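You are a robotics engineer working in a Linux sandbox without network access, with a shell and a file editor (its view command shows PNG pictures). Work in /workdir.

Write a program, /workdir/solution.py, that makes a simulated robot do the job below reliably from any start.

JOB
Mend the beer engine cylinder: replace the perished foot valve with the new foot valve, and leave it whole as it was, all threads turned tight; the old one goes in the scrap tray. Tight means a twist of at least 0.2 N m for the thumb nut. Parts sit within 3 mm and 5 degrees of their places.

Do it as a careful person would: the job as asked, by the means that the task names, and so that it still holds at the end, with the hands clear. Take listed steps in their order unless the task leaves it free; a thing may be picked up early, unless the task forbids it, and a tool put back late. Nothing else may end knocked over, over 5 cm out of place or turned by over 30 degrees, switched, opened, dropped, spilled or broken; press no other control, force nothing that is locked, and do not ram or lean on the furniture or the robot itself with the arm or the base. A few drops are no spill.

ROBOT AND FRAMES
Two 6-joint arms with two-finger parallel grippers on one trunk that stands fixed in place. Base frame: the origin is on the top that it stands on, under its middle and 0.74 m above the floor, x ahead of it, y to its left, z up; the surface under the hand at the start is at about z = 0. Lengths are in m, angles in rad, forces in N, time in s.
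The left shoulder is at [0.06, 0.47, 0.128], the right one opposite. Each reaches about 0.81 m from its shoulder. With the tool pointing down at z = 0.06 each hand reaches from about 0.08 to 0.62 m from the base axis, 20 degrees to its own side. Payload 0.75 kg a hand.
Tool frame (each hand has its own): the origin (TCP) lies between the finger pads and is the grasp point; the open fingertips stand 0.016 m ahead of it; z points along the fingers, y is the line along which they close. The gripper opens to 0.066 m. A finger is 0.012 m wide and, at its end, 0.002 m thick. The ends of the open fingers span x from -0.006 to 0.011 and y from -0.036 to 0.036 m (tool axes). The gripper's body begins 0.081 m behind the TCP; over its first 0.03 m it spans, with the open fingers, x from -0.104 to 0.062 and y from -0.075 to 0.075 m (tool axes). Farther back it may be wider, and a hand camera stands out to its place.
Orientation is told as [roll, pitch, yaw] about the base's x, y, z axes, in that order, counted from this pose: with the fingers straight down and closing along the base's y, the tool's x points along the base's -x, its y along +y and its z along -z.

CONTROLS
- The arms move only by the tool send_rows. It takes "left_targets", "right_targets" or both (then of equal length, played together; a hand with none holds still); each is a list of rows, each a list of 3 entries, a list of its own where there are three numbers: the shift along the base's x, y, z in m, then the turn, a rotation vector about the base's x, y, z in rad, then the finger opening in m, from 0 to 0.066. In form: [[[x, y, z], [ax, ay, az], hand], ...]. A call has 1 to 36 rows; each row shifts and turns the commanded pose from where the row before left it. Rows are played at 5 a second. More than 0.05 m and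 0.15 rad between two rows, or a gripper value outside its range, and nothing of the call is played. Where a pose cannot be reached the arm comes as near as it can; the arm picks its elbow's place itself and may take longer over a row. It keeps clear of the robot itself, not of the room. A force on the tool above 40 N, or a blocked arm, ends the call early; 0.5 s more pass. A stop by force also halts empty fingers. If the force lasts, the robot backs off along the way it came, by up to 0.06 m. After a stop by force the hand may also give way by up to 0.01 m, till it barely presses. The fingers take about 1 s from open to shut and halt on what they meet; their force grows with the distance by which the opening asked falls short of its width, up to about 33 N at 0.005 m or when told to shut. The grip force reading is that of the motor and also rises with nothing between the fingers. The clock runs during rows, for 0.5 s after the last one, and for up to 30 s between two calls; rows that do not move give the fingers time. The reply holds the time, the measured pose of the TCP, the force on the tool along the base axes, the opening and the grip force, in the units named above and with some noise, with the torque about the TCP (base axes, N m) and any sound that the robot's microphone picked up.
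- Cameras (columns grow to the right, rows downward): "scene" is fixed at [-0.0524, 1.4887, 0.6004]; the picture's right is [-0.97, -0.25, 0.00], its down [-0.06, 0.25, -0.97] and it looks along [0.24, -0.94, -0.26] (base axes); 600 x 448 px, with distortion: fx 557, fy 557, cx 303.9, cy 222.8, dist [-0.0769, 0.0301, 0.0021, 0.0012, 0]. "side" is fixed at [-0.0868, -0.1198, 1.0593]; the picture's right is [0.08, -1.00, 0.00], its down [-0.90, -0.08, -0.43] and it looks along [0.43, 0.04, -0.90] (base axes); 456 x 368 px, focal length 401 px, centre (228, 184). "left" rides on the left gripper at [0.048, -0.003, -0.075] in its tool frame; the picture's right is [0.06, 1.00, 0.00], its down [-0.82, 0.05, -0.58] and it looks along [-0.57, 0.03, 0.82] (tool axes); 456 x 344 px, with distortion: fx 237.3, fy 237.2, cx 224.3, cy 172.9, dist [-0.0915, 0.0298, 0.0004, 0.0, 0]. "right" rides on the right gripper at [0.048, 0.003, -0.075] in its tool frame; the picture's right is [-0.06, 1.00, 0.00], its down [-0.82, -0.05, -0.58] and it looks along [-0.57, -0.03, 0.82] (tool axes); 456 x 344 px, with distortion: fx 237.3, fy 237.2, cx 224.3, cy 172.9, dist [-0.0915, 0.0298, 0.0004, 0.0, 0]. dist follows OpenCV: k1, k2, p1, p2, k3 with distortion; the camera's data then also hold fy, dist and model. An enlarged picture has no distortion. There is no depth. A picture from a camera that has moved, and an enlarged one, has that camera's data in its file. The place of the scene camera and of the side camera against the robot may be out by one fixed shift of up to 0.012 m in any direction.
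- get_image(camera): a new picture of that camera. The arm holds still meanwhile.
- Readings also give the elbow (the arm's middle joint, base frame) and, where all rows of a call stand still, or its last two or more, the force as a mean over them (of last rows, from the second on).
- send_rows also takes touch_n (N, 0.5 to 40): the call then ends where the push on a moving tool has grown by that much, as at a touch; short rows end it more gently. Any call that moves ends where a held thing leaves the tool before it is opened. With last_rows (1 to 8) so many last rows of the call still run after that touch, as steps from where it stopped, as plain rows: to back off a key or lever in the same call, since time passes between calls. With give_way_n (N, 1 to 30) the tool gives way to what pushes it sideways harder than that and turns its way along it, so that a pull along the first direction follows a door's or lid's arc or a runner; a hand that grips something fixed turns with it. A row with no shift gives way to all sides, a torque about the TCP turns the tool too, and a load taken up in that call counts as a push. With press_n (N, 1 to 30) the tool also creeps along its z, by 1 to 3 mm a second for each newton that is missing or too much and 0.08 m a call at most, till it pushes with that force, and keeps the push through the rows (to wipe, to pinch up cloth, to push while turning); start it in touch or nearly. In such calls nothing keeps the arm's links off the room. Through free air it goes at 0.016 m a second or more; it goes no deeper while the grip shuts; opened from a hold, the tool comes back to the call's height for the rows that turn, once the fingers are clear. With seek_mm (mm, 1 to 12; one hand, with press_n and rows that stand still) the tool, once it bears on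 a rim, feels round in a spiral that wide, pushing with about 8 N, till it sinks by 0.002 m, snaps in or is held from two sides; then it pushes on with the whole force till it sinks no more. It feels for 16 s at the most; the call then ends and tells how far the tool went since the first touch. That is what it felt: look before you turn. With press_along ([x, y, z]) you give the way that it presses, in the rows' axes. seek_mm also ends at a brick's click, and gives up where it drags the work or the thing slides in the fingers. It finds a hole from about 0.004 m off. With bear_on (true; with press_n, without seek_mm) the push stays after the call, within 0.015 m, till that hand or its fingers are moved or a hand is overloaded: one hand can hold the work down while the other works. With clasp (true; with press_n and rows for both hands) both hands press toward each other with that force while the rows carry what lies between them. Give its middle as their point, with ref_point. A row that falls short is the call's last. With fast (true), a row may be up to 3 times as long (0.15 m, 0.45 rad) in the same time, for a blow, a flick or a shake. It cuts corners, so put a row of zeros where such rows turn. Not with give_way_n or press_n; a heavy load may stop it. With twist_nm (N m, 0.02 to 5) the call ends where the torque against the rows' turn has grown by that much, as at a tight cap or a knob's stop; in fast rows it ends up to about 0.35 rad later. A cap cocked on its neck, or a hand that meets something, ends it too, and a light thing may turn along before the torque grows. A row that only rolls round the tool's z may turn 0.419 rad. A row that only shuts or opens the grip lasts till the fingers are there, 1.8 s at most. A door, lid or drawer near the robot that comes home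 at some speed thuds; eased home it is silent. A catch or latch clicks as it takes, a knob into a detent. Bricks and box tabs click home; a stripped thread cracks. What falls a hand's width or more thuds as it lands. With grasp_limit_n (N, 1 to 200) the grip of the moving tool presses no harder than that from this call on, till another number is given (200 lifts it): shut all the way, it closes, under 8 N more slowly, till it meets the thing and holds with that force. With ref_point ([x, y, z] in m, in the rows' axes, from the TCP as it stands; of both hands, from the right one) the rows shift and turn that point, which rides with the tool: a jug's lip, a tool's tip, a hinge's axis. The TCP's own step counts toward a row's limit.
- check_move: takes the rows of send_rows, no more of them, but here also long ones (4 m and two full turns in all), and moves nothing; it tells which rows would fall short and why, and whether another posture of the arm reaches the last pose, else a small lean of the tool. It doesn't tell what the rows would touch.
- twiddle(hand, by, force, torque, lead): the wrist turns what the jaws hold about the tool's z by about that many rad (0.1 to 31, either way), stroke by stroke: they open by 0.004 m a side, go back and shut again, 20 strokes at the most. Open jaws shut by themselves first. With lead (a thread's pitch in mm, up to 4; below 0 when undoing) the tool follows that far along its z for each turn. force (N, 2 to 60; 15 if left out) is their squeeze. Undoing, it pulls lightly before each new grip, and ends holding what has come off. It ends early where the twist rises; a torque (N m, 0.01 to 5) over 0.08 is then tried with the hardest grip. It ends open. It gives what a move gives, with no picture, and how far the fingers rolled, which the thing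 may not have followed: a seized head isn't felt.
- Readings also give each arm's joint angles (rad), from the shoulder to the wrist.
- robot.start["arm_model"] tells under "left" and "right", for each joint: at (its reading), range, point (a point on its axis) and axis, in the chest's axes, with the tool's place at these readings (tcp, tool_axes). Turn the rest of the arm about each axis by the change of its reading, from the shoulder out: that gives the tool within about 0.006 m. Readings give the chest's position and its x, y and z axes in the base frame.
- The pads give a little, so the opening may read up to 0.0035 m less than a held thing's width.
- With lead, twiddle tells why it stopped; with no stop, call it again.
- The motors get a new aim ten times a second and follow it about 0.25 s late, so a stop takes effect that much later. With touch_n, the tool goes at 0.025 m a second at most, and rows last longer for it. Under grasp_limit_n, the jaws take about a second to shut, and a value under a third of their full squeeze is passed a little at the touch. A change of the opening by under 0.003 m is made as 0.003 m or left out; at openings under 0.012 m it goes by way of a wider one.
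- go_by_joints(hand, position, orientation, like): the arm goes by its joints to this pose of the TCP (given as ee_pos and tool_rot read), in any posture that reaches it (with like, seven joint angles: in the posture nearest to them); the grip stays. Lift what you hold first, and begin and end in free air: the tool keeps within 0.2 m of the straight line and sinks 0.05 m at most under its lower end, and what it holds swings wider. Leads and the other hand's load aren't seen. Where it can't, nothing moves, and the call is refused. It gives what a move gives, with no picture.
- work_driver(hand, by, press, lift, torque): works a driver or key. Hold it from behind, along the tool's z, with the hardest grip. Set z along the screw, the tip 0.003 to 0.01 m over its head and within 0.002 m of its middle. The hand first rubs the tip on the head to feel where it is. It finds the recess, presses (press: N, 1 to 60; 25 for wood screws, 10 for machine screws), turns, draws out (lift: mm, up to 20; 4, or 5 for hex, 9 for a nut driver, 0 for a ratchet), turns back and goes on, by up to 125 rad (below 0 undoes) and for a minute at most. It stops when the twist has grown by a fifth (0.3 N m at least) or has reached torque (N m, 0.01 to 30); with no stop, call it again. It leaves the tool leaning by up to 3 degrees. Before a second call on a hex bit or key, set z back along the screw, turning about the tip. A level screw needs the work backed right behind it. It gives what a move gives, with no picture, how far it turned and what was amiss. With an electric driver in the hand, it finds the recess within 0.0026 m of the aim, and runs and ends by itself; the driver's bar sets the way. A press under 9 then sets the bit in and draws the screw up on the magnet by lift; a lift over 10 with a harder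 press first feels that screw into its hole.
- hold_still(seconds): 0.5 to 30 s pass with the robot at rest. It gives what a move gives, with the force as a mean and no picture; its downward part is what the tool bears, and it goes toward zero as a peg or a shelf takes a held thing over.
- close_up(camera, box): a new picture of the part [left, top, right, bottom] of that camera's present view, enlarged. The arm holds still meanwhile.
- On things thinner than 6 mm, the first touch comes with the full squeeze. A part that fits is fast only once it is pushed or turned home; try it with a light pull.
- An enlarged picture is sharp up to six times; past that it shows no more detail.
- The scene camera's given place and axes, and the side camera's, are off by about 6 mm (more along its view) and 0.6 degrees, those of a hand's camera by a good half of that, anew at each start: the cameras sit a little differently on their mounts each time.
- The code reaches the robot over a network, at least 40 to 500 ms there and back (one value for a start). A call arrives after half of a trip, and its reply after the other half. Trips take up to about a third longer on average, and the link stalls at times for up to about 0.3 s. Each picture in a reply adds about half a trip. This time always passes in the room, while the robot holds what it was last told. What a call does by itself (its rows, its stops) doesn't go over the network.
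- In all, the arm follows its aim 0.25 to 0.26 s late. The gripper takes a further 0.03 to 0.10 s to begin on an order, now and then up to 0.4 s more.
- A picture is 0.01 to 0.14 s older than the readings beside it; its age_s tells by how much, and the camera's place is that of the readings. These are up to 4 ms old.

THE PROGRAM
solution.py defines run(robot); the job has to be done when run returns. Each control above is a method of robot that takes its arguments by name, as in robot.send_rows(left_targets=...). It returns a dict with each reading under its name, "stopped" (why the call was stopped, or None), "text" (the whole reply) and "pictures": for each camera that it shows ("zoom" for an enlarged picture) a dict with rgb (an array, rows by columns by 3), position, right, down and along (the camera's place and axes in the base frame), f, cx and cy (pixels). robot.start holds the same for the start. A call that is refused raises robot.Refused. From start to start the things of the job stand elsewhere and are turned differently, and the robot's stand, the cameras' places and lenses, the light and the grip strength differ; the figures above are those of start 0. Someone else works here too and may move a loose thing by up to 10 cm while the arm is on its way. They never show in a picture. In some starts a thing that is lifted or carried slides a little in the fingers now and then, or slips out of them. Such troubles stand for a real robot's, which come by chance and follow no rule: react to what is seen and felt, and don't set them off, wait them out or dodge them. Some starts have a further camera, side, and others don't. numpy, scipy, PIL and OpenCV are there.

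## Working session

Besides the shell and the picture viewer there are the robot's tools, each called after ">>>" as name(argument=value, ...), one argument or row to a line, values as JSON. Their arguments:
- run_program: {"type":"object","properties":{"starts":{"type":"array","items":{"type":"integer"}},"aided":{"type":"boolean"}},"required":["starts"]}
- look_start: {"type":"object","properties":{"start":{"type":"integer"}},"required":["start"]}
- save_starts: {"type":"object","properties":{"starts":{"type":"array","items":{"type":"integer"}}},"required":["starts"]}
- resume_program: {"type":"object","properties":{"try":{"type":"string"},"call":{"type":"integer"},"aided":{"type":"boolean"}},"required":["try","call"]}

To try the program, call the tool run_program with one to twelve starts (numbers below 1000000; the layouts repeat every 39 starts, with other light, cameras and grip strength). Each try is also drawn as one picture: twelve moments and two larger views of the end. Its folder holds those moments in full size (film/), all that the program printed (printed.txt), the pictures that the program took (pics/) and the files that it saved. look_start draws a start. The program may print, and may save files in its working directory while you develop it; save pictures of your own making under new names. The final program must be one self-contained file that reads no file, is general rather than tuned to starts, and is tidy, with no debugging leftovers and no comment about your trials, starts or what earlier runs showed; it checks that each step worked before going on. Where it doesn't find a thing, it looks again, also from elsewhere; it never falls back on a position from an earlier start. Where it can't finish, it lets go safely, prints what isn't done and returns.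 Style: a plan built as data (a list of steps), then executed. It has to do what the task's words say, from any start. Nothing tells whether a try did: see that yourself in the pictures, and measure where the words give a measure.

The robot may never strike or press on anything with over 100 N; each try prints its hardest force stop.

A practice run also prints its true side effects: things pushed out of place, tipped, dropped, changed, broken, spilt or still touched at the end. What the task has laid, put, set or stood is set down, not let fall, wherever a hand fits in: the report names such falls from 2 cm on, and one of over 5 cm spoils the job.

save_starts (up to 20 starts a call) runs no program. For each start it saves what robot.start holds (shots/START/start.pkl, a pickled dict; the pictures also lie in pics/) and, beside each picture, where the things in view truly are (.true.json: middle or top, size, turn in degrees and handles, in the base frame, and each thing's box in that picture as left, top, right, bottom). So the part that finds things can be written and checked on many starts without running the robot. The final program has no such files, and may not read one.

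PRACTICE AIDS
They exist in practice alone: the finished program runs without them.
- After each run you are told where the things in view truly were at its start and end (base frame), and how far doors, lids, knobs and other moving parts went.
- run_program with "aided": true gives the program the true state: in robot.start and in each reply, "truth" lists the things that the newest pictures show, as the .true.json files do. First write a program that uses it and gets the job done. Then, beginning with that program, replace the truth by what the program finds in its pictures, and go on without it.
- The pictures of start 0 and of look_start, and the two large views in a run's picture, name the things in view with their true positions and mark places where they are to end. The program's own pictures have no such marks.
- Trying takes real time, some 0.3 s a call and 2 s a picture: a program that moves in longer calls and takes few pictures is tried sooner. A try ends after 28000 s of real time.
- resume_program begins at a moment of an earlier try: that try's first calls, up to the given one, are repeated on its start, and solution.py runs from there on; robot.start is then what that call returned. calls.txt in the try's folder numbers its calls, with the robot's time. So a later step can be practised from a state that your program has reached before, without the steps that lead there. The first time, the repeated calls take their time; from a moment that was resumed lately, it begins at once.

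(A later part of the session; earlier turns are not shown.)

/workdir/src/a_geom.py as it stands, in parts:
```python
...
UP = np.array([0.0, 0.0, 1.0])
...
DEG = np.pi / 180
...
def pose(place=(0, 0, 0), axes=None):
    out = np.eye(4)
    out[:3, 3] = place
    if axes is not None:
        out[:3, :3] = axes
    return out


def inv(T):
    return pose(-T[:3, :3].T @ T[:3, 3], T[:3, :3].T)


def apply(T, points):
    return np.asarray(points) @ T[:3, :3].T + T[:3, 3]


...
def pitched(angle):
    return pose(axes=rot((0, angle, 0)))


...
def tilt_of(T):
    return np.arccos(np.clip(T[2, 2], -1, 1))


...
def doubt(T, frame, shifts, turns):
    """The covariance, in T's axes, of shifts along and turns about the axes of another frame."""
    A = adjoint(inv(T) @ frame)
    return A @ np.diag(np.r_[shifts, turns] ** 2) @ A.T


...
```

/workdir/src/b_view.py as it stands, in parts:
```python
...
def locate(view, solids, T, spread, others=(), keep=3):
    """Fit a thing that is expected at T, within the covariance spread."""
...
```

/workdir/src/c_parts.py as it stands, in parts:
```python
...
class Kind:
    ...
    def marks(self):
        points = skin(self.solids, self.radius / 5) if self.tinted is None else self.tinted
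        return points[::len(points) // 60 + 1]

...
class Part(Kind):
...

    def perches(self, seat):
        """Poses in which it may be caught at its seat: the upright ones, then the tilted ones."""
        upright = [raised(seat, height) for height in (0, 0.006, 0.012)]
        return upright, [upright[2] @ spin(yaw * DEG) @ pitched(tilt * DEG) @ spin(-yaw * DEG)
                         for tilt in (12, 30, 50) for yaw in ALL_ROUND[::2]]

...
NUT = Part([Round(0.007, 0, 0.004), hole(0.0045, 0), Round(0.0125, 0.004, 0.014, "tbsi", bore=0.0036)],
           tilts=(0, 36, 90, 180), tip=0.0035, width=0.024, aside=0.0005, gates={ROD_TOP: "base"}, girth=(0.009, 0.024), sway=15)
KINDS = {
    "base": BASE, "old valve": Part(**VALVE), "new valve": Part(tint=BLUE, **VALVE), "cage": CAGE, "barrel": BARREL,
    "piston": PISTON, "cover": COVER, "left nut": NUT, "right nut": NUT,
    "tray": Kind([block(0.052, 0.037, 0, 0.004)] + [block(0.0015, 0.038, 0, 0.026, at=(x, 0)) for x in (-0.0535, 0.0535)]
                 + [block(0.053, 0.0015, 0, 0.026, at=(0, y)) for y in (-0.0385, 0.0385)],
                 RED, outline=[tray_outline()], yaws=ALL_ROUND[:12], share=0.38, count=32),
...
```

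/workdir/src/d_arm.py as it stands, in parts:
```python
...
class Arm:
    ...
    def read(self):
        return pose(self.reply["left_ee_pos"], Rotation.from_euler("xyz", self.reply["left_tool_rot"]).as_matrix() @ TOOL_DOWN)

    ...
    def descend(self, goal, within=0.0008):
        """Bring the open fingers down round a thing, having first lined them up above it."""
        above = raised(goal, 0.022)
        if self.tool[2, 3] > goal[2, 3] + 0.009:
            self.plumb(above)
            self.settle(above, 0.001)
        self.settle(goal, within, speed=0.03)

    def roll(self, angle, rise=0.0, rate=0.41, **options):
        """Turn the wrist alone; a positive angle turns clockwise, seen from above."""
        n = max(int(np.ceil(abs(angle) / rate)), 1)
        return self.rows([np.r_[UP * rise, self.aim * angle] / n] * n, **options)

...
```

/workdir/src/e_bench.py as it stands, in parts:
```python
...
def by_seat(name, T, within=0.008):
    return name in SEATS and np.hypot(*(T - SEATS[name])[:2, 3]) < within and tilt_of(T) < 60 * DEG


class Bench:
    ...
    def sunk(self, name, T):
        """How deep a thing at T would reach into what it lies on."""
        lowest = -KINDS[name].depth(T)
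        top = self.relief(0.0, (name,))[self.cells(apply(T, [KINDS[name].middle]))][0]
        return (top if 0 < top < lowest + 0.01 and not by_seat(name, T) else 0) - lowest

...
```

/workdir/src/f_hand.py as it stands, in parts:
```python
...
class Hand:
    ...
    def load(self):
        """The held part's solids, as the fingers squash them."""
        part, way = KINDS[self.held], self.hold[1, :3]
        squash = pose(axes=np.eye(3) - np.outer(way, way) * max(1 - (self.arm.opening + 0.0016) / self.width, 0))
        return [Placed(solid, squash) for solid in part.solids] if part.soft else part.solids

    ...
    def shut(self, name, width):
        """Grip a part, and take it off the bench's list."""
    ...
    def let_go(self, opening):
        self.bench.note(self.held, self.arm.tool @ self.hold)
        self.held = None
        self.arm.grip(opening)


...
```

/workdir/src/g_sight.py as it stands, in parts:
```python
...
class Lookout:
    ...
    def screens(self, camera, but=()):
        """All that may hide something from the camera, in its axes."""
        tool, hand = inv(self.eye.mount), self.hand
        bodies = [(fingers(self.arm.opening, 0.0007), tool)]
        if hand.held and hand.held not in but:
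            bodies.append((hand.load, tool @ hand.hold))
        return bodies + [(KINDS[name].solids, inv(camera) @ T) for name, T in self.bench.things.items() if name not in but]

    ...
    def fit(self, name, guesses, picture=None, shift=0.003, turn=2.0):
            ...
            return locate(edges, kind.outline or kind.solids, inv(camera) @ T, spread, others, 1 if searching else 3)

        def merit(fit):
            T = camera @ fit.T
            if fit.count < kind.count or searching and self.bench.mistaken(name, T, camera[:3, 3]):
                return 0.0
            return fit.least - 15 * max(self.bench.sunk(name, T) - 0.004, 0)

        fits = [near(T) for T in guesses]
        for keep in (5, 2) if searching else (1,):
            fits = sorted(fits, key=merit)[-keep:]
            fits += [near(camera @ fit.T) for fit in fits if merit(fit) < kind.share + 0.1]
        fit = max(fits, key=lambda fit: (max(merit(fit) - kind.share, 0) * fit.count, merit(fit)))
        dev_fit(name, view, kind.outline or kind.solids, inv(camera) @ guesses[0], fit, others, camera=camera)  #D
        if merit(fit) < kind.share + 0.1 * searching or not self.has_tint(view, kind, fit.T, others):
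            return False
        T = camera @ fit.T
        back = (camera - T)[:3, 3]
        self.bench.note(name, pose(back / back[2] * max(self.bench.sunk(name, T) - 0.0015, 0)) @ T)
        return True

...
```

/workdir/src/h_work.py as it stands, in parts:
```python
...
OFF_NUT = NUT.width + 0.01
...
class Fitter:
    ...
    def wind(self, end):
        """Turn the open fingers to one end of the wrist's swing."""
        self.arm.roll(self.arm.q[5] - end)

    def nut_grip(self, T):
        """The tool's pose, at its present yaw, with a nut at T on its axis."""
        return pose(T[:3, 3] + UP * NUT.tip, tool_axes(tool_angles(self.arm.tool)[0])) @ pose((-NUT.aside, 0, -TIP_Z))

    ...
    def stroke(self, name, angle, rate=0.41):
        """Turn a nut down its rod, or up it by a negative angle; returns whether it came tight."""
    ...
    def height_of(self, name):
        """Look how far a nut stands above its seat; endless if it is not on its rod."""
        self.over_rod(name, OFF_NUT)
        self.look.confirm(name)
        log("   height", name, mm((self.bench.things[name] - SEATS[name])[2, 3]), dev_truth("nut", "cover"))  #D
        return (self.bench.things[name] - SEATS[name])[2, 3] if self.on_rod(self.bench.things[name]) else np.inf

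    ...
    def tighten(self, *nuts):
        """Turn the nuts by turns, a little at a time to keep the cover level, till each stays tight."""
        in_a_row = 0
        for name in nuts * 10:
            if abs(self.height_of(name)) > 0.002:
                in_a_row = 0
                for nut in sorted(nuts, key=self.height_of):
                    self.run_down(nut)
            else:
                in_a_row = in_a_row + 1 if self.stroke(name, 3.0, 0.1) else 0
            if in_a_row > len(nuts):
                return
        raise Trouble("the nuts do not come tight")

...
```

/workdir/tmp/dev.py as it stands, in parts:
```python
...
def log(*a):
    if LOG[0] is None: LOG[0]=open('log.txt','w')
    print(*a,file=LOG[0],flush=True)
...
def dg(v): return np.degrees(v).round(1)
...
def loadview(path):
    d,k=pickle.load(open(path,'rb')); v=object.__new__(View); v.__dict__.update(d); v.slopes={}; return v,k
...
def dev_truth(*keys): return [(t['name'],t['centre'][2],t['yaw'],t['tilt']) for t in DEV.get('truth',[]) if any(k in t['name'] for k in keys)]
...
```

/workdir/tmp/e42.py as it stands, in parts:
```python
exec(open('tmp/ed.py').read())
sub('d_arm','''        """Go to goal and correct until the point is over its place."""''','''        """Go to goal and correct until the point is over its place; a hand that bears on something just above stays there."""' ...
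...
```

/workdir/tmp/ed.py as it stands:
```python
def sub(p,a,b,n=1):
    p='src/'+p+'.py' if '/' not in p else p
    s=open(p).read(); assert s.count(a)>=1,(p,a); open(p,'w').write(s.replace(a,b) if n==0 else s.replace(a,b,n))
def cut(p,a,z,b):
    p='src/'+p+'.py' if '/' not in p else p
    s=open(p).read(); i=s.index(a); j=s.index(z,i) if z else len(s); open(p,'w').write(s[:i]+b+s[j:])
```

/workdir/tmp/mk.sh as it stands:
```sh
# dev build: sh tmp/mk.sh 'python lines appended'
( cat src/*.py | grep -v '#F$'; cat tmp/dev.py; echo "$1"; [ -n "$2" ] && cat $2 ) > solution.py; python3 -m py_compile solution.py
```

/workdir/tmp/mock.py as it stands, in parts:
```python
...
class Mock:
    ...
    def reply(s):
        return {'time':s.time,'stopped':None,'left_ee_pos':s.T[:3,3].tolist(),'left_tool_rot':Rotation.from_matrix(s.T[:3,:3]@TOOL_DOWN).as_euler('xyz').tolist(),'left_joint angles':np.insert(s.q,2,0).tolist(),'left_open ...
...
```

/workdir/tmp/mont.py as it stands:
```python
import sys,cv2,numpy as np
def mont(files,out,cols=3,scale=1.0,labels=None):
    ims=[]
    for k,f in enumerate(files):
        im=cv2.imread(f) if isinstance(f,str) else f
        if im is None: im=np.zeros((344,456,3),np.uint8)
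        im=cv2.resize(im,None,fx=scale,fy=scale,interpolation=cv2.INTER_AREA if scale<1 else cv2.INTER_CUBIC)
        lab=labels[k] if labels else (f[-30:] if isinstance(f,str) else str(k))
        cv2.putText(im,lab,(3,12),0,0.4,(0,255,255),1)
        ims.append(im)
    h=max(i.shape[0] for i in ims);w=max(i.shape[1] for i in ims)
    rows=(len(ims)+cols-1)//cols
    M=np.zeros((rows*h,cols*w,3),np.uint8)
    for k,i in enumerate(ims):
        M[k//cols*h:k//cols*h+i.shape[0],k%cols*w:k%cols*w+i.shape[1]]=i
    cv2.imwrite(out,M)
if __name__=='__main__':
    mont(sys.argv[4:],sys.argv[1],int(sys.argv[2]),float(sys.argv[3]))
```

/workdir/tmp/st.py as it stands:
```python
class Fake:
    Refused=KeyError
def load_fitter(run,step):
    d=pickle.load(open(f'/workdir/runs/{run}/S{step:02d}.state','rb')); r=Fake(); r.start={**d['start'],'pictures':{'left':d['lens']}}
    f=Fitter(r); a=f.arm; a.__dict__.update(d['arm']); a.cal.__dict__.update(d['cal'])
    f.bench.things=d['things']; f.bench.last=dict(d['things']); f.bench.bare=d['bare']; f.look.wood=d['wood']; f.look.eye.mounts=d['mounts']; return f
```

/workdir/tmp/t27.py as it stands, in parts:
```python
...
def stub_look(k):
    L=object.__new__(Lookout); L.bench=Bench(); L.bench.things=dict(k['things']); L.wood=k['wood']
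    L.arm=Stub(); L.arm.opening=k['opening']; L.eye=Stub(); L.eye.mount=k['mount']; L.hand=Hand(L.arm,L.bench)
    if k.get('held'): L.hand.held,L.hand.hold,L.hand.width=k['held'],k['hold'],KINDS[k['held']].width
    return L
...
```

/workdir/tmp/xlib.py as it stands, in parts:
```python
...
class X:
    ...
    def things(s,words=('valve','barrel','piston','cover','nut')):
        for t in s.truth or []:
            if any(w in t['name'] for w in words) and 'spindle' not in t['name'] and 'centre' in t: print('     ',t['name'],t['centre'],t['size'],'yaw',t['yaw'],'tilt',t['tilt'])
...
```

```bash
cd /workdir && awk '/STEP 14/{k=1} k' runs/051_start405/log.txt | grep -v "glance\|_rack\|^      \[\|lowered" | sed 's/  */ /g; s/\[ /[/g; s/ \]/]/g; s/(the readings.*//; s/stopped in row//; s/(left hand)//; s/; the commanded.*//; s/ d \[.*\] at/ at/; s/ share//' | cut -c1-120 | grep -v "shut on\|height" | head -84
```

```text
STEP 14 run the left nut down t=756 call 481 cpu 42
 choose room 0.028 clutter 0.00 yaw 60.2 lean [0. -0.] at [-140.5 2.2 19.8]
 choose room 0.028 clutter 0.00 yaw 60.2 lean [0. -0.] at [-140.5 2.2 19.8]
 [094_left_nut] 0.58/0.56 n 261 at [-140.9 1.6 -0.7] tilt 1.0 yaw 150.2
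 grip at t=774 off [0.4 -0.4 -0.8] [0.3 -0.1 -0.] F [-1.3, 3.5, 0.7] Tz -0.02 o 42.0 q5 2.44
 STOP  5 : the held thing left the tool
TROUBLE the arm was stopped ( 5 : the held thing left the tool
 DROPPED left nut [-112. 9.7 86.6]
 find left nut
 [095_left_nut] 0.46/0.44 n 108 at [-121.7 -24.5 11.6] tilt 25.4 yaw -89.8
 [096_left_nut] 0.64/0.60 n 126 at [-122.4 -37.7 -4.4] tilt 2.6 yaw -90.5
 choose room 0.02 clutter 0.00 yaw -120.5 lean [0. -0.] at [-124.2 -37.7 18.3]
 choose room 0.02 clutter 0.00 yaw -120.5 lean [0. -0.] at [-124.2 -37.7 18.3]
 [097_left_nut] 0.64/0.64 n 220 at [-122.2 -38.7 -4.2] tilt 1.1 yaw -30.5
 grip at t=809 off [0.1 -0.6 -0.8] [-0.1 0.1 -0.3] F [-0.2, 0.2, 1.7] Tz 0.0 o 42.0 q5 -0.76
 [098_held] 0.51/0.49 n 235 at [-0.5 0.1 21.4] tilt 178.7 yaw 89.7
 [099_held] 0.53/0.48 n 241 at [-0.6 0.1 21.7] tilt 178.2 yaw 89.8
 [100_sight] 0.00/0.00 n 0 d [0. 0. 0.] [0. 0. 0.] 
 gate 0.177 try 0 t=830 off [-0.1 -0.1 0.3] [0.1 0.3 0.] F [0.5, -1.0, -1.1] Tz 0.0 o 24.5 q5 2.77
 in? t=831 off [0.3 0.7 -3.6] [0.2 0.1 -0.1] F [2.3, -3.9, 0.9] Tz 0.02 o 24.5 q5 2.77
 in? t=833 off [0.1 1.1 -6.9] [0.1 0. -0.] F [2.2, -2.4, 1.5] Tz 0.0 o 24.5 q5 2.77
 bears t=837 off [0.4 0.9 -1.8] [-0. -0.1 -0.] F [1.7, -1.9, 0.8] Tz -0.04 o 24.5 q5 2.77
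 [101_left_nut] 0.55/0.52 n 291 at [0.5 49.8 166.4] tilt 1.7 yaw -126.6
 stroke 3.2 t=866 off [0.5 0.8 -1.1] [-0.2 0. -0.] F [2.2, -2.0, 1.6] Tz 0.06 o 22.7 q5 -1.58
 stroke 3.2 t=875 off [0. 0.4 -1.3] [0.2 0.1 0.] F [-1.7, 2.5, 0.2] Tz 0.09 o 22.7 q5 -1.56
 [102_left_nut] 0.61/0.59 n 281 at [0. 50. 165.] tilt 1.1 yaw -126.6
STEP 15 run the right nut down t=885 call 556 cpu 49
 choose room 0.028 clutter 0.00 yaw -74.7 lean [0. -0.] at [-139.6 -68.4 19.6]
 choose room 0.028 clutter 0.00 yaw -74.7 lean [0. -0.] at [-139.6 -68.4 19.6]
 [103_right_nut] 0.56/0.52 n 278 at [-139.7 -68.3 -0.3] tilt 0.4 yaw 15.3
 grip at t=892 off [-0.4 -0.2 0.2] [0.1 -0. 0.] F [1.4, -0.6, 1.9] Tz -0.03 o 41.6 q5 0.14
 [104_held] 0.53/0.49 n 233 at [0.4 0.1 18.5] tilt 178.1 yaw 90.1
 [105_held] 0.58/0.57 n 237 at [0.4 0.1 18.4] tilt 178.4 yaw 90.1
 [106_sight] 0.73/0.70 n 193 d [0.4 -0.1 0.3] [0.1 0.1 0.] 
 gate 0.177 try 0 t=914 off [0.3 -0.1 -0.8] [0.1 0.1 0.] F [0.6, -0.7, -2.0] Tz -0.07 o 24.1 q5 2.79
 in? t=915 off [-0.5 0.2 -3.7] [-0.3 0. -0.1] F [1.9, -2.6, 1.4] Tz -0.06 o 24.1 q5 2.79
 in? t=916 off [-0.3 0.4 -4.9] [-0.3 -0.1 -0.1] F [0.6, -1.7, 0.5] Tz -0.02 o 24.1 q5 2.79
 in? t=918 off [-0.1 0.5 -7.1] [-0.2 -0.1 -0.1] F [1.3, -2.1, 0.8] Tz -0.06 o 24.1 q5 2.79
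 bears t=920 off [-0.1 0.2 1.] [-0. 0.1 0.2] F [-2.0, 2.0, -1.1] Tz -0.03 o 24.1 q5 2.79
 [107_right_nut] 0.55/0.50 n 295 at [-0.1 -50.1 170.1] tilt 0.7 yaw -133.1
 stroke 5.3 t=951 off [-0.1 0.6 -1.3] [-0.2 0. -0.] F [1.9, -0.8, 2.6] Tz 0.09 o 24.5 q5 -2.65
 stroke 5.3 t=963 off [2.3 -1.4 -0.1] [-0.5 -0.2 0.] F [0.3, -4.3, -0.1] Tz 0.06 o 22.7 q5 -2.63
 stroke 5.3 t=974 off [0.5 0.2 -1.4] [0.1 0.2 0.] F [1.1, 1.1, -0.9] Tz 0.05 o 22.7 q5 -2.62
 stroke 5.3 t=987 off [-0.3 0.3 -1.1] [0.6 -0.2 0.] F [-2.5, 5.8, 4.2] Tz 0.02 o 24.1 q5 -2.64
 stroke 5.3 t=1006 off [-0.3 0.6 -0.2] [-0.5 0.6 -0.] F [0.6, -0.7, 1.2] Tz 0.06 o 23.8 q5 -2.65
 [108_right_nut] 0.51/0.49 n 284 at [0.2 -50.1 165.3] tilt 1.4 yaw -133.1
STEP 16 tighten the nuts t=1018 call 632 cpu 52
 [109_right_nut] 0.53/0.49 n 301 at [0.1 -50.2 166.] tilt 0.7 yaw -133.1
 stroke 3.0 t=1044 off [-0.9 -0.3 -0.] [0.2 0.6 -0.] F [-2.4, 1.2, -0.3] Tz 0.07 o 24.5 q5 -1.51
 [110_left_nut] 0.60/0.59 n 301 at [0.3 50. 165.2] tilt 0.7 yaw -126.6
 stroke 3.0 t=1070 off [0.4 0.5 -1.6] [-0.1 0.2 -0.] F [0.3, 2.5, -0.2] Tz 0.05 o 22.7 q5 -1.52
 [111_right_nut] 0.54/0.49 n 280 at [-0.2 -50.2 165.8] tilt 0.5 yaw -133.1
 stroke 3.0 t=1095 off [-0.3 -0.2 1.] [-0.2 -0.2 -0.] F [-0.2, -2.0, 0.8] Tz 0.03 o 23.8 q5 -1.51
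 [112_left_nut] 0.60/0.58 n 296 at [0.2 49.5 164.4] tilt 0.7 yaw -126.6
 stroke 3.0 t=1119 off [0.4 1.3 0.9] [-0.4 -0.2 -0.] F [2.4, -2.1, 1.0] Tz 0.04 o 23.1 q5 -1.54
 [113_right_nut] 0.59/0.53 n 283 at [-0.1 -50.2 165.2] tilt 1.1 yaw -133.1
 stroke 3.0 t=1147 off [1.1 0.9 -1.7] [-0.2 -0.1 0.] F [1.7, -1.6, -0.6] Tz 0.08 o 22.7 q5 -1.51
 [114_left_nut] 0.60/0.59 n 288 at [0.4 49.6 163.9] tilt 1.0 yaw -126.6
 STOP  29 : the torque grew by the amount asked
 stroke 3.0 t=1178 off [-0. 0.4 -1.7] [-0.1 -0.2 0.] F [0.2, -0.9, 0.7] Tz -0.13 o 24.1 q5 -1.28
 [115_right_nut] 0.55/0.53 n 291 at [0. -50.3 164.8] tilt 0.8 yaw -133.1
 stroke 3.0 t=1202 off [0.7 1. 0.9] [-0. 0.3 0.] F [0.4, -0.6, -0.4] Tz 0.06 o 22.7 q5 -1.51
 [116_left_nut] 0.61/0.60 n 290 at [-0. 49.7 163.7] tilt 0.4 yaw -126.6
 stroke 3.0 t=1227 off [0.8 0.7 0.1] [-0.5 0.3 0.] F [1.9, -1.8, 2.1] Tz 0.09 o 22.7 q5 -1.54
 [117_right_nut] 0.55/0.52 n 291 at [0.1 -50.2 164.1] tilt 0.9 yaw -133.1
 STOP  30 : the torque grew by the amount asked
 stroke 3.0 t=1252 off [-0.4 0. 0.1] [-1.1 -0.1 0.] F [0.4, 1.0, 0.6] Tz -0.02 o 23.8 q5 -1.51
 [118_left_nut] 0.57/0.56 n 300 at [0.2 49.7 163.2] tilt 1.0 yaw -126.6
 stroke 3.0 t=1284 off [3.7 3.5 1.1] [-0.6 1. -0.] F [7.6, -0.9, 4.0] Tz 0.26 o 22.7 q5 -1.54
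 [119_right_nut] 0.54/0.49 n 284 at [-0.3 -50. 164.] tilt 0.9 yaw -133.1
 STOP  7 : the torque grew by the amount asked
 stroke 3.0 t=1312 off [1.3 -0.8 -0.2] [-0.5 0.3 0.] F [-0.5, 3.1, 2.4] Tz -0.1 o 22.7 q5 0.97
 [120_left_nut] 0.60/0.57 n 282 at [0.5 50.3 163.2] tilt 1.7 yaw -126.5
 stroke 3.0 t=1336 off [-0.6 -0.3 0.6] [-0.3 -0.2 0.] F [0.1, -1.1, 4.4] Tz 0.39 o 22.7 q5 -1.47
 [121_right_nut] 0.55/0.50 n 289 at [0.2 -50.3 163.8] tilt 0.9 yaw -133.1
 STOP  7 : the torque grew by the amount asked
 stroke 3.0 t=1365 off [-0.9 -0.2 1.] [-0.4 -0.1 0.] F [0.6, 0.4, 0.0] Tz -0.15 o 22.7 q5 0.96
 [122_left_nut] 0.58/0.58 n 293 at [0.4 50.1 162.2] tilt 0.9 yaw -126.6
 [123_right_nut] 0.55/0.50 n 291 at [-0.1 -50.2 164.] tilt 0.5 yaw -133.2
 [124_left_nut] 0.59/0.56 n 303 at [0.1 49.7 162.] tilt 1.0 yaw -126.6
 [125_left_nut] 0.59/0.55 n 297 at [0.4 49.7 162.2] tilt 1.5 yaw -126.5
 stroke -5.0 t=1400 off [0.1 -1.4 2.] [-0.4 -0.5 -0.] F [1.6, -1.2, 3.6] Tz -0.16 o 22.7 q5 2.47
 stroke -5.0 t=1417 off [0. -2.7 1.6] [-0.2 -1. 0.] F [-2.6, -6.9, 11.5] Tz -0.07 o 22.7 q5 2.50
 stroke -5.0 t=1436 off [0.2 0.4 0.9] [0.7 -0.4 -0.] F [2.1, 7.5, 9.3] Tz -0.07 o 22.7 q5 2.51
```

```bash
cd /workdir && cat > tmp/t50.py <<'EOF'
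import sys,glob,re
for d in sorted(glob.glob(sys.argv[1])):
    L=open(d+'/log.txt').read()
    if 'STEP 16' not in L: continue
    L=L[L.index('STEP 16'):]; L=L[:L.index('STEP 17')] if 'STEP 17' in L else L
    out=[]; stop=''
    for l in L.splitlines():
        m=re.search(r'height (\w)\w+ nut (\S+)',l)
        if m: out.append(f' {m[1].upper()}{m[2]}')
        m=re.search(r'STOP stopped in row (\d+)',l)
        if m: stop='!'+m[1]+('' if 'torque' in l else 'X')
        m=re.search(r'stroke (\S+) .*Tz (\S+) o (\S+)',l)
        if m: out.append((f'({m[1]})' if m[1]!='3.0' else '')+(stop or f':{m[2]}')); stop=''
        if 'TROUBLE' in l: out.append(' TROUBLE')
    print(d[5:],''.join(out))
EOF
python3 tmp/t50.py 'runs/051*'; python3 tmp/t50.py 'runs/04[01]*'
```

```text
051_start403  R0.3:0.05 L1.2:0.07 R-0.2:0.05 L1.1:0.04 R-0.5:0.07 L-0.0:0.14 R-1.2!3 L-0.3!11 R-0.2!3
051_start404  R1.3:0.05 L0.6:0.05 R-0.1:0.06 L0.5:0.08 R0.3:0.12 L-0.3!11 R-1.5!27 L-0.4!4
051_start405  R1.0:0.07 L0.2:0.05 R0.8:0.03 L-0.6:0.04 R0.2:0.08 L-1.1!29 R-0.2:0.06 L-1.3:0.09 R-0.9!30 L-1.8:0.26 R-1.0!7 L-1.8:0.39 R-1.2!7 L-2.8 R-1.0 L-3.0 L-2.8(-5.0):-0.16(-5.0):-0.07(-5.0):-0.07(-5.0):-0.1 L-0.4 R-1.2(-5.1):-0.04(-5.1):-0.06 R0.2 R0.3:0.07 L-0.6:0.05 R-0.1:0.09 L-0.9:0.06 R-0.4:0.11 L-1.4:0.11 TROUBLE R-1.6!16 L-1.5:0.13 R-1.1!10 L-2.0:0.18 R-1.1!3 L-2.8 R-1.1 L-3.0 L-2.7(-4.9):-0.12(-4.9):-0.12(-4.9):-0.05(-4.9):-0.1 L-0.5 R-1.3(-5.3):-0.04(-5.3):-0.03 R0.1 R0.3:0.05 L-0.5:0.05 R0.3:0.04 L-1.0:0.08 R-0.6:0.06 L-1.4:0.13 R-0.9!15 L-1.9:0.15 R-1.3!5 L-1.9:0.18 R-1.3!3 L-2.7 R-1.1 L-2.7 L-2.7(-4.9):-0.21(-4.9):-0.12(-4.9):-0.05(-4.9):-0.15 L0.3 R-1.1(-4.7):-0.02(-4.7):-0.07 R0.3 R0.2:0.1 L0.2:0.07 TROUBLE R-0.6:0.06 L-0.4:0.07 R-0.9:0.06 L-0.7:0.13 R-1.2!16 L-0.9:0.17 R-1.5!3 L-1.7:0.22 R-1.2!9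 L-2.3 R-1.6 L-2.2 L-2.1(-5.2):-0.31 TROUBLE R-1.8!3 L-1.4:0.17 R-1.5!3 L-2.1 R-1.6 L-1.6 L-1.7 TROUBLE TROUBLE R-1.7!3 L-1.6!17 R-1.5!3
051_start406  R1.1:0.07 L0.1:0.11 R0.6:0.12 L0.1!13 R-0.3:0.2 L0.0!6 R-0.0!14 L0.1!7
051_start407  R0.7:0.06 L1.0:0.06 R0.3:0.08 L0.5:0.11 R-0.2!21 L-0.2!3 R-0.2!6
051_start408  R0.2:0.07 L0.3:0.08 R0.0:0.11 L-0.2!23 R-0.4!22 L-0.3!8
051_start409  R1.1:0.04 L1.0:0.07 R-0.4:0.05 L0.3:0.1 R0.1:0.07 L0.6:0.07 R-2.0!22 L-0.4!4 R-1.1!7
051_start410  R1.0:0.06 L0.6:0.07 R0.3:0.08 L0.9:0.09 R-0.2:0.09 L-0.3!16 R-0.6!7 L-0.3!3
051_start411  R1.1:0.08 L0.4:0.05 R0.5:0.06 L0.5:0.1 R0.1:0.07 L-0.4!16 R-0.2!15 L-0.5!8
051_start412  R0.5:0.11 L0.6:0.02 R-0.1!7 L0.6!30 R-0.5!6
051_start413  R1.7:0.06 L-0.0:0.07 R0.6:0.08 L-0.4!20 R-0.4:0.22 L-0.6!4 R-0.5!12 L-1.0!4
051_start414  R-0.2:0.03 L1.1:0.05 R-0.6:0.27 L0.5:0.16 R-0.6!6 L-0.4!13 R-0.7!6
040_start116  R0.6:0.1 L1.1:0.04 R0.4:0.07 L0.5:0.09 R-0.1:0.36 L-0.1!11 R-0.4!8 L-0.3!3
040_start46  R-0.6:0.07 L1.2:0.12 R0.2:0.09 L0.5:0.05 R-0.4:0.11 L-0.1 TROUBLE R-0.5!24 L-0.2!21 R-0.7!3
040_start54  R0.9:0.04 L0.8:0.09 R0.5:0.04 L0.6:0.06 R-0.2!27 L0.2!15 R-0.4!3
040_start57  R0.4:0.08 L1.2:0.06 R-0.2:0.08 L0.6:0.07 R-0.5!14 L-0.2:0.38 R-0.2!7 L-0.5!8 R-0.4!8
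040_start66  R1.2:0.07 L1.0:0.09 R0.1:0.07 L0.3:0.07 R0.4:0.07 L-0.2!25 R0.1!16 L-0.5!3
040_start68  R0.8:0.07 L1.0:0.08 R0.6:0.04 L0.4:0.06 R-0.7:0.06 L0.0:0.06 R-0.5:0.06 L-0.8:0.28 R-0.6!18 L-1.2!8 R-1.9!3
040_start69  R1.1:0.07 L0.5:0.08 R0.3:0.11 L0.3:0.11 R0.4:0.07 L0.0!13 R-0.5!26 L-0.6!7
040_start97  R1.2:0.02 L0.8:0.04 R-0.0:0.05 L0.4:0.06 R-0.1:0.08 L-0.2!22 R-0.3!26 L-0.3!7
041_start390  R0.7:0.07 L1.0:0.1 R0.6:0.07 L0.6:0.06 R1.1:0.05 L0.1:0.08 R-0.0:0.08 L-0.2!10 R-0.1:0.23 L-0.4!3 R-0.9!5 L-0.5!3
041_start391  R1.0:0.04 L0.4:0.04 R0.1:0.06 L0.1:0.07 R-0.2:0.23 L-0.2!3 R-0.5!6 L-0.1!4
041_start392  R1.2:0.04 L0.5:0.11 R0.4:0.07 L-0.1!23 R0.3:0.25 L-0.5!7 R-0.4!9 L-0.3!7
041_start393  R0.8:0.09 L-0.1:0.18 R0.0:0.21 L-0.2!4 R-0.3!13 L-0.0!4
041_start394  R0.5:0.08 L1.2:0.02 R0.0:0.06 L0.1:0.07 R-0.5!30 L-0.3!7 R-0.7!3
041_start395  R0.7:0.1 L1.0:0.05 R-0.2:0.1 L0.1:0.09 R-0.0:0.26 L0.8!22 R-0.3!3 L0.1!8
041_start396  R0.6:0.03 L0.8:0.1 R-0.4:0.05 L-0.2:0.05 R-0.6:0.21 L-0.4!27 R-1.3!8 L-0.6!3
041_start398  R0.4:0.06 L0.7:0.05 R-0.2:0.09 L0.5:0.11 R-0.7!18 L0.3!11 R-0.9!4
041_start399  R-0.1:0.06 L1.0:0.1 R-0.6:0.11 L0.6:0.08 R-0.6!3 L0.2!27 R-0.6!5
041_start401  R1.1:0.03 L1.3:0.06 R-0.3:0.08 L0.2:0.08 R-0.9:0.06 L-0.1:0.19 R-1.5!12 L-0.6!4 R-1.0!5
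041_start402  R0.7:0.06 L0.0!30 R-0.2:0.22 L-0.2!8 R-0.7!12 L-0.3!3
```

```bash
cd /workdir && d=runs/051_start405; python3 tmp/mont.py tmp/m.png 4 0.8 $d/095_left_nut.jpg $d/096_left_nut.jpg $d/097_left_nut.jpg $d/122_left_nut.jpg; grep -n "def dev_fit" -A16 tmp/dev.py | cut -c1-260; sed -n '/^class Fit/,/^def likely_poses/p' src/b_view.py; grep -n "^VALVE" -A8 src/c_parts.py
```

```text
19:def dev_fit(tag,view,solids,T0,fit,others,tool=None,camera=None):
20-    DEV['n']+=1; n=f"{DEV['n']:03d}_{tag.replace(' ','_')}"
21-    if tool is not None: st=step_between(inv(T0)@tool,inv(fit.T)@tool); where=''
22-    elif camera is not None: st=gap_between(camera@T0,camera@fit.T); P=camera@fit.T; where=f'at {mm(P[:3,3])} tilt {dg(tilt_of(P))} yaw {dg(yaw_of(P))}'
23-    else: st=step_between(T0,fit.T); where=''
24-    log(f'  [{n}] share {fit.share:.2f}/{fit.least:.2f} n {fit.count} d {mm(st[:3])} {dg(st[3:])} {where}')
25-    if DEV['pics']:
26-        cv2.imwrite(n+'.jpg',overlay(view,[(solids,fit.T)],others))
27-        f=DEV.get('fitter')
28-        if f: pickle.dump((plainview(view),dict(T0=T0,T=fit.T,camera=camera,things=dict(f.bench.things),opening=f.arm.opening,mount=f.look.eye.mount,held=f.hand.held,hold=f.hand.hold,wood=f.look.wood,tool=f.arm.tool)),open(n+'.pkl','wb'))
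29-def bench_picture(b):
30-    im=np.dstack([b.bare*120]*3).astype(np.uint8); r=b.relief(); im[r>0]=np.c_[0*r[r>0],80+r[r>0].clip(0,.25)*700,255+0*r[r>0]]
31-    return cv2.resize(im[::-1,::-1][20:-40,30:-50],None,fx=1.5,fy=1.5,interpolation=cv2.INTER_NEAREST)
32-def dev_glance(look,view,camera):
33-    DEV['n']+=1; n=f"{DEV['n']:03d}_glance"; log(f'  [{n}]')
34-    if DEV['pics']:
35-        a=view.rgb[:,:,::-1]; m=bench_picture(look.bench); cv2.imwrite(n+'.jpg',np.hstack([a,cv2.resize(m,(m.shape[1]*a.shape[0]//m.shape[0],a.shape[0]))]))
class Fit:
    """A thing's pose in the camera's axes and what the picture tells of it.

    Of its count edge points this share met an edge, and of those that run in the worst direction the least share.
    """

    T: np.ndarray
    info: np.ndarray
    share: float = 0.0
    least: float = 0.0
    count: int = 0


def refine(view, solids, T, prior, spread, others, reaches):
    """Pull a thing's edges onto the picture's; prior and its covariance spread hold what the picture leaves open."""
    stiff = np.linalg.inv(spread)
    for reach in reaches:
        points, tangents = outline(view, solids, T, others)
        if len(points) < 12:
            return Fit(T, np.zeros((6, 6)))
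        pixels, normals = drawn(view, points, tangents, T)
        shift, clear = nearest_edges(view, pixels, normals, reach, 1.3 if reach > 3 else 0.8)
        J = leverage(view, points, normals, T)
        off, step = step_between(T, prior), np.zeros(6)
        worth = min(1.0, 60 / len(points)) / 0.5 ** 2
        for width in (reach * 0.7, reach * 0.45, reach * 0.33, reach * 0.33):
            weight = clear * worth / (1 + ((shift - J @ step) / width) ** 2) ** 2
            info = J.T @ (J * weight[:, None])
            step = np.linalg.solve(info + stiff, J.T @ (weight * shift) + stiff @ off)
        T = nudged(T, step)
    met = clear * np.exp(-0.5 * ((shift - J @ step) / 0.8) ** 2)
    shares = np.linalg.eigvals(np.linalg.solve(normals.T @ normals + 0.1 * np.eye(2), (normals.T * met) @ normals))
    return Fit(T, info, met.mean(), shares.real.min(), len(points))


def slide(view, T, pixels, normals, reach, keep):
    """The best few turns of the camera, by up to reach pixels, that lay a thing's edges on the picture's."""
    grid = np.arange(-np.ceil(reach / 2), np.ceil(reach / 2) + 1) * 2
    shifts = np.stack(np.meshgrid(grid, grid), -1).reshape(-1, 2)
    strength = view.contrast(pixels[:, None] + shifts[None], normals[:, None], 2.0 if reach > 12 else 1.3)
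    score = (strength ** 2 / (strength ** 2 + 0.05 ** 2)).mean(0).reshape(len(grid), -1).astype(np.float32)
    tops = np.flatnonzero(score >= cv2.dilate(score, np.ones((5, 5))))
    middle = pixels.mean(0)
    return [pose(axes=rot(np.cross(view.rays(middle)[0], view.rays(middle + shifts[k])[0]))) @ T
            for k in tops[np.argsort(-score.ravel()[tops])][:keep]]


def locate(view, solids, T, spread, others=(), keep=3):
    """Fit a thing that is expected at T, within the covariance spread."""
    points, tangents = outline(view, solids, T, others, 7.0)
    if len(points) < 8:
        return Fit(T, np.zeros((6, 6)))
    pixels, normals = drawn(view, points, tangents, T)
    J = leverage(view, points, normals, T)
    leeway = np.sqrt(np.einsum("ij,jk,ik->i", J, spread, J).max())
    starts = [T] + (slide(view, T, pixels, normals, min(3 * leeway + 2, 70), keep) if leeway > 1.5 else [])
    reaches = (10, 8, 6, 4, 3, 2, 1.5) if leeway > 8 else (6, 4, 3, 2, 1.5, 1.5)
    fits = [refine(view, solids, start, T, spread, others, reaches) for start in starts]
    stiff = np.linalg.inv(spread)
    return max(fits, key=lambda fit: fit.share - 0.003 * step_between(T, fit.T) @ stiff @ step_between(T, fit.T))


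def likely_poses(view, camera, mask, shown, kind, places, keep, hope=lambda places: 1.0):
140:VALVE = dict(solids=[Round(0.0035, 0, 0.016, "bs"), Round(0.014, 0.016, 0.021), Round(0.0065, 0.021, 0.033),
141-                     Round(0.0055, 0.033, 0.034, "t")],
142-             tinted=skin([Round(0.014, 0.016, 0.021, bore=0.007)], 0.003), tilts=(0, 57, 90, 122, 180),
143-             tip=0.024, width=0.013, yaw=-57, lean=2, seat_spins=(0, -66, 114, 180), gates={0.034: "base"},
144-             girth=(0.0185, 0.028), soft=True)
145-CAGE = Part([Round(0.028, 0, 0.0058, "tb"), Round(0.0242, 0.0058, 0.0107, "tb"), Round(0.0196, 0.0107, 0.0246),
146-             Round(0.018, 0.0246, 0.026, "t")],
147-            tilts=(0, 114, 180), tip=0.016, width=0.039, yaw=-57, lean=2, seat_spins=(0, -66, 114, 180),
148-            gates={0.052: "base", 0.038: "base"}, girth=(0.003, 0.056), sway=25)
```

View /workdir/tmp/m.png

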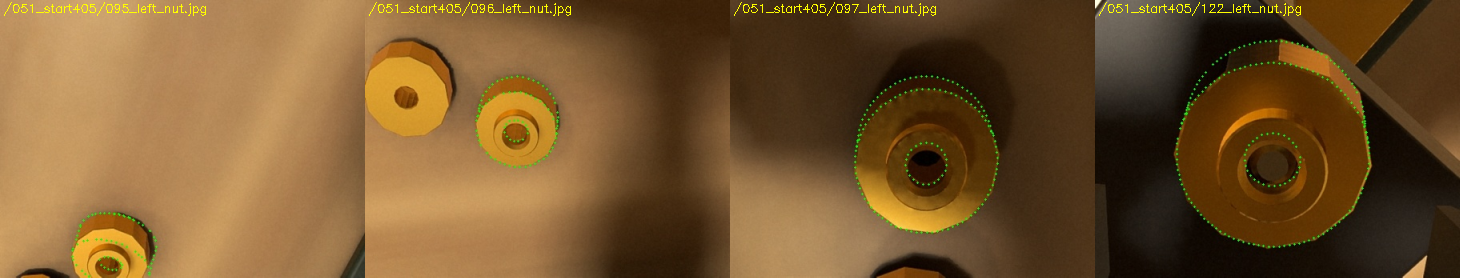

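```bash
cd /workdir && cat tmp/lib.sh; grep -n "def plainview" -A4 tmp/dev.py | cut -c1-250; grep -n "def .*view\|def load" tmp/dev.py tmp/st.py tmp/t27.py; sed -n 1,22p tmp/t27.py | cut -c1-240
```

```text
( cat src/*.py | grep -v '#F$'; cat tmp/dev.py; echo "import sys; sys.path.insert(0,'/workdir/tmp'); LOG[0]=sys.stdout; DEV['pics']=False; from mont import mont"; cat $1 ) > tmp/_lib$$.py; f=tmp/_lib$$.py; shift; python3 $f "$@"; rm $f
16:def plainview(view): return {a:b for a,b in view.__dict__.items() if a not in('slopes','tint')}
17-def loadview(path):
18-    d,k=pickle.load(open(path,'rb')); v=object.__new__(View); v.__dict__.update(d); v.slopes={}; return v,k
19-def dev_fit(tag,view,solids,T0,fit,others,tool=None,camera=None):
20-    DEV['n']+=1; n=f"{DEV['n']:03d}_{tag.replace(' ','_')}"
tmp/dev.py:9:def overlay(view,items,others=(),scale=1.0):
tmp/dev.py:16:def plainview(view): return {a:b for a,b in view.__dict__.items() if a not in('slopes','tint')}
tmp/dev.py:17:def loadview(path):
tmp/dev.py:19:def dev_fit(tag,view,solids,T0,fit,others,tool=None,camera=None):
tmp/dev.py:32:def dev_glance(look,view,camera):
tmp/st.py:3:def load_fitter(run,step):
tmp/t27.py:10:  def dev_fit(tag,view,solids,T0,fit,others,tool=None,camera=None): out.append((fit,camera@fit.T,overlay(view,[(solids,fit.T)],others)))
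import glob
class Stub: pass
def stub_look(k):
    L=object.__new__(Lookout); L.bench=Bench(); L.bench.things=dict(k['things']); L.wood=k['wood']
    L.arm=Stub(); L.arm.opening=k['opening']; L.eye=Stub(); L.eye.mount=k['mount']; L.hand=Hand(L.arm,L.bench)
    if k.get('held'): L.hand.held,L.hand.hold,L.hand.width=k['held'],k['hold'],KINDS[k['held']].width
    return L
if __name__=='__main__' and sys.argv[1:2]==['tray']:
  out=[]
  def dev_fit(tag,view,solids,T0,fit,others,tool=None,camera=None): out.append((fit,camera@fit.T,overlay(view,[(solids,fit.T)],others)))
  for run in sorted(glob.glob('runs/030_*')):
    line=[]
    for f in sorted(glob.glob(run+'/*_tray.pkl'))[:14]:
        v,k=loadview(f); L=stub_look(k); L.bench.things.pop('tray',None); T=k['camera']@k['T0']
        ok=L.fit('tray',[pose(T[:3,3]*(1,1,0))@r for r in KINDS['tray'].rests],(v,k['camera']),0.006,6)
        fit,P,im=out[-1]; n=f.split('/')[-1][:3]; cv2.imwrite(f'/tmp/tr_{run[14:]}_{n}.png',im)
        line.append(f"{n}:{fit.share:.2f}/{fit.count}"+(f"({P[0,3]*1e3:.0f},{P[1,3]*1e3:.0f},{P[2,3]*1e3:.0f},{dg(yaw_of(P))%180:.0f})" if fit.share>0.4 else '')+('*' if ok else ''))
    print(run[9:],' '.join(line))
```

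```bash
cd /workdir && sed -n 1,7p tmp/t27.py > tmp/t51.py && cat >> tmp/t51.py <<'EOF'
rows=[]
for f in sorted(sum((glob.glob(f'runs/{r}_*/*_{n}.pkl') for r in sys.argv[1].split(',') for n in ('nut','valve','cage')),[])):
    v,k=loadview(f); name=f.split('/')[-1][4:-4].replace('_',' '); P=k['camera']@k['T']; kind=KINDS[name]
    if by_seat(name,P): continue
    L=stub_look(k); cam=k['camera']; others=L.screens(cam,(name,))
    def near(T):
        lean=5*DEG if tilt_of(T)>0.2 else DEG
        return locate(v,kind.solids,inv(cam)@T,doubt(T,pose(apply(T,kind.marks.mean(0))),(.003,.003,.004),(lean,lean,2*DEG)),others,1)
    a=near(P)
    if a.least<0.42 or a.count<70: continue
    b=near(P@pose(UP*2*kind.girth[0])@pitched(np.pi))
    sc=lambda x:(x.least-15*max(L.bench.sunk(name,cam@x.T)-0.004,0)-0.34)*x.count
    rows.append((f[5:-4],name,dg(tilt_of(P)),a.least,a.count,sc(a),b.least,b.count,sc(b)))
pickle.dump(rows,open(f'/tmp/flip{sys.argv[1][:3]}.pkl','wb'))
EOF
(sh tmp/lib.sh tmp/t51.py 051,041,040 & sh tmp/lib.sh tmp/t51.py 047,048; wait); python3 - <<'EOF'
import pickle,numpy as np
R=pickle.load(open('/tmp/flip051.pkl','rb'))+pickle.load(open('/tmp/flip047.pkl','rb'))
for n in ('nut','valve','cage'):
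  for lo,hi in ((0,12),(12,168),(168,181)):
    r=[x for x in R if n in x[1] and lo<=x[2]<hi]
    if not r: continue
    q=np.array([x[8]/x[5] for x in r]); print(n,lo,hi,len(r),'ratio pct',np.round(np.percentile(q,[5,50,90,99,100]),2))
    if lo!=12:
      for x in sorted(r,key=lambda x:-x[8]/x[5])[:6]:
        if x[8]/x[5]>0.85: print('   ',x[0],*[f'{y:.2f}' for y in x[2:]])
EOF
```

```text
nut 0 12 187 ratio pct [-0.31  0.2   0.49  0.87  2.54]
    051_start405/096_left_nut 2.60 0.62 127.00 30.65 0.72 205.00 77.87
    051_start405/097_left_nut 1.10 0.64 219.00 63.43 0.67 366.00 122.03
nut 12 168 64 ratio pct [-0.92  0.35  0.74  3.    5.94]
nut 168 181 89 ratio pct [0.17 0.4  0.55 0.71 1.  ]
    047_start13/058_left_nut 170.60 0.46 116.00 14.30 0.47 110.00 14.25
valve 0 12 82 ratio pct [0.22 0.59 0.88 1.04 1.25]
    051_start406/059_new_valve 0.10 0.53 360.00 67.30 0.60 330.00 84.27
    040_start97/059_new_valve 1.40 0.56 426.00 92.63 0.58 387.00 92.19
    051_start413/054_new_valve 0.30 0.59 429.00 108.36 0.61 388.00 105.81
    040_start66/061_new_valve 0.10 0.60 430.00 113.38 0.61 388.00 103.52
    041_start392/085_new_valve 0.30 0.61 423.00 114.29 0.61 380.00 102.98
    041_start393/061_new_valve 0.70 0.59 396.00 99.61 0.60 351.00 89.67
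valve 12 168 26 ratio pct [-0.87  0.19  0.7   0.77  0.78]
valve 168 181 4 ratio pct [0.16 0.36 0.47 0.51 0.51]
cage 0 12 62 ratio pct [-0.31 -0.15 -0.04  0.06  0.09]
```

```bash
cd /workdir && cat > tmp/e43.py <<'EOF'
exec(open('tmp/ed.py').read())
sub('g_sight','''        fits = [near(T) for T in guesses]
''','''        def worth(fit):
            return max(merit(fit) - kind.share, 0) * fit.count

        fits = [near(T) for T in guesses]
''')
sub('g_sight','''        fit = max(fits, key=lambda fit: (max(merit(fit) - kind.share, 0) * fit.count, merit(fit)))
''','''        fit = max(fits, key=lambda fit: (worth(fit), merit(fit)))
        if worth(fit) and 180 in kind.tilts and not by_seat(name, camera @ fit.T):
            flipped = near(kind.flipped(camera @ fit.T))
            if worth(flipped) > 1.5 * worth(fit) + 8: log("   FLIPPED", worth(fit), worth(flipped))  #D
            fit = flipped if worth(flipped) > 1.5 * worth(fit) + 8 else fit
''')
sub('c_parts','''    def perches(self''','''    def flipped(self, T):
        """T, turned upside down about the part's widest place, which leaves its outline much the same."""
        return T @ pose(UP * 2 * self.girth[0]) @ pitched(np.pi)

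    def perches(self''')
sub('h_work','''        """Turn the nuts by turns, a little at a time to keep the cover level, till each stays tight."""''',
'''        """Turn the nuts by turns, a little at a time to keep the cover level, till each stops a new stroke early."""''')
sub('h_work','''in_a_row + 1 if self.stroke(name, 3.0, 0.1) else 0''','''in_a_row + 1 if self.stroke(name, 3.0, 0.1) and self.arm.q[5] > 0 else 0''')
sub('h_work','nuts * 10','nuts * 12')
EOF
python3 tmp/e43.py; grep "STEP 17" runs/051_start412/log.txt runs/051_start404/log.txt; sed -n '/^def dev_begin/,$p' tmp/dev.py | cut -c1-220; grep -n "def dev_truth" -A3 tmp/dev.py | cut -c1-260; python3 -c "
import json,glob; print(json.load(open(glob.glob('shots/*/pics/*left*.true.json')[0]))[:1] if isinstance(json.load(open(glob.glob('shots/*/pics/*left*.true.json')[0])),list) else str(json.load(open(glob.glob('shots/*/pics/*scene*.true.json')[0])))[:500])"
```

```text
runs/051_start412/log.txt:STEP 17 make sure that the cylinder is whole t=1114 call 717 cpu 57
runs/051_start404/log.txt:STEP 17 make sure that the cylinder is whole t=1300 call 794 cpu 53
def dev_begin(robot):
    if not RESUME:
        DEV['start']=robot.start; f=DEV['fitter']=Fitter(Counted(robot,0)); return f,0
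    d=pickle.load(open(f'/workdir/runs/{RESUME[0]}/S{RESUME[1]:02d}.state','rb')); r=Counted(robot,d['calls']); DEV['n']=d['n']
    r.start=DEV['start']={**d['start'],'pictures':{'left':d['lens']}}; f=DEV['fitter']=Fitter(r); a=f.arm
    a.__dict__.update(d['arm']); a.cal.__dict__.update(d['cal']); a.cal.sights=[(t,l,Fit(**x)) for t,l,x in d['sights']]; a.cal.finger_sights=[(t,Fit(**x)) for t,x in d['fs']]
    f.bench.things=d['things']; f.bench.bare=d['bare']; f.hand.held=d['held']; f.hand.hold=d['hold']; f.hand.width=d.get('width'); f.look.wood=d['wood']; f.look.eye.mounts=d['mounts']; f.__dict__.update(d['extra'])
    if not d['whole']: f.look.landmark=BASE.solids
    a.reply=robot.start
    if 'left_ee_pos' not in a.reply: a.call('hold_still',seconds=0.5)
    return f,RESUME[1]
def dev_step(f,number,purpose):
    log(f"STEP {number} {purpose} t={f.arm.reply['time']:.0f} call {DEV['calls'][0]} cpu {time.process_time():.0f}")
    if number and DEV['pics']: save_state(f,f'S{number:02d}.state')
    if number in HOOKS: return HOOKS[number](f)
    return number==LAST
RESUME=None; LAST=99; HOOKS={}
40:def dev_truth(*keys): return [(t['name'],t['centre'][2],t['yaw'],t['tilt']) for t in DEV.get('truth',[]) if any(k in t['name'] for k in keys)]
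41-def dev_trouble(f,t): log('TROUBLE',t,'t',f.arm.reply['time'],'call',DEV['calls'][0],'at',mm(f.arm.tool[:3,3]),[x.name+':'+str(x.lineno) for x in traceback.extract_tb(t.__traceback__)][1:]); DEV['nf']=DEV.get('nf',0)+('not found' in str(t))
42-class Counted:
43-    def __init__(s,r,n): s.r=r; s.start=r.start; s.Refused=r.Refused; DEV['calls']=[n]
{'time_s': 0.0, 'things': [{'name': 'foot valve', 'centre': [0.226, 0.297, 0.017], 'size': [0.028, 0.028, 0.034], 'yaw': 22.0, 'tilt': 0, 'foot_top_z': [0.0, 0.034], 'box': [215, 266, 227, 281]}, {'name': 'steel barrel', 'centre': [0.295, 0.186, 0.097], 'size': [0.056, 0.056, 0.115], 'yaw': -84.0, 'tilt': 0, 'foot_top_z': [0.04, 0.155], 'box': [246, 228, 273, 282]}, {'name': 'piston', 'centre': [0.295, 0.186, 0.136], 'size': [0.049, 0.049, 0.152], 'yaw': -84.0, 'tilt': 0, 'foot_top_z': [0.06, 0.
```

```bash
cd /workdir && cat > tmp/x4.py <<'EOF'
def h(f):
    a=f.arm; f.bench.last=dict(f.bench.things); f.hand.foiled=[]
    def yaws():
        a.robot.get_image(camera='scene'); return [t[2] for t in dev_truth('nut')]
    for name in ('left nut','right nut'):
        f.height_of(name); f.wind(0.5); a.descend(f.nut_grip(f.bench.things[name]),0.001)
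        free=[]
        for _ in range(4): a.roll(0.04); free.append(a.reply['left_wrist_torque'][2])
        f.hand.shut(name,NUT.width); out=[(a.reply['left_wrist_torque'][2],yaws()[name[0]=='r'])]
        for _ in range(14):
            a.roll(0.03); out.append((a.reply['left_wrist_torque'][2],yaws()[name[0]=='r']))
            if out[-1][0]>0.6: break
        f.hand.let_go(OFF_NUT); print(name,'free',free,'Tz,yaw',out)
    return True
HOOKS={17:h}
EOF
sh tmp/mk.sh 'RESUME=("051_start412",17)' tmp/x4.py
```

```text
(no output)
```

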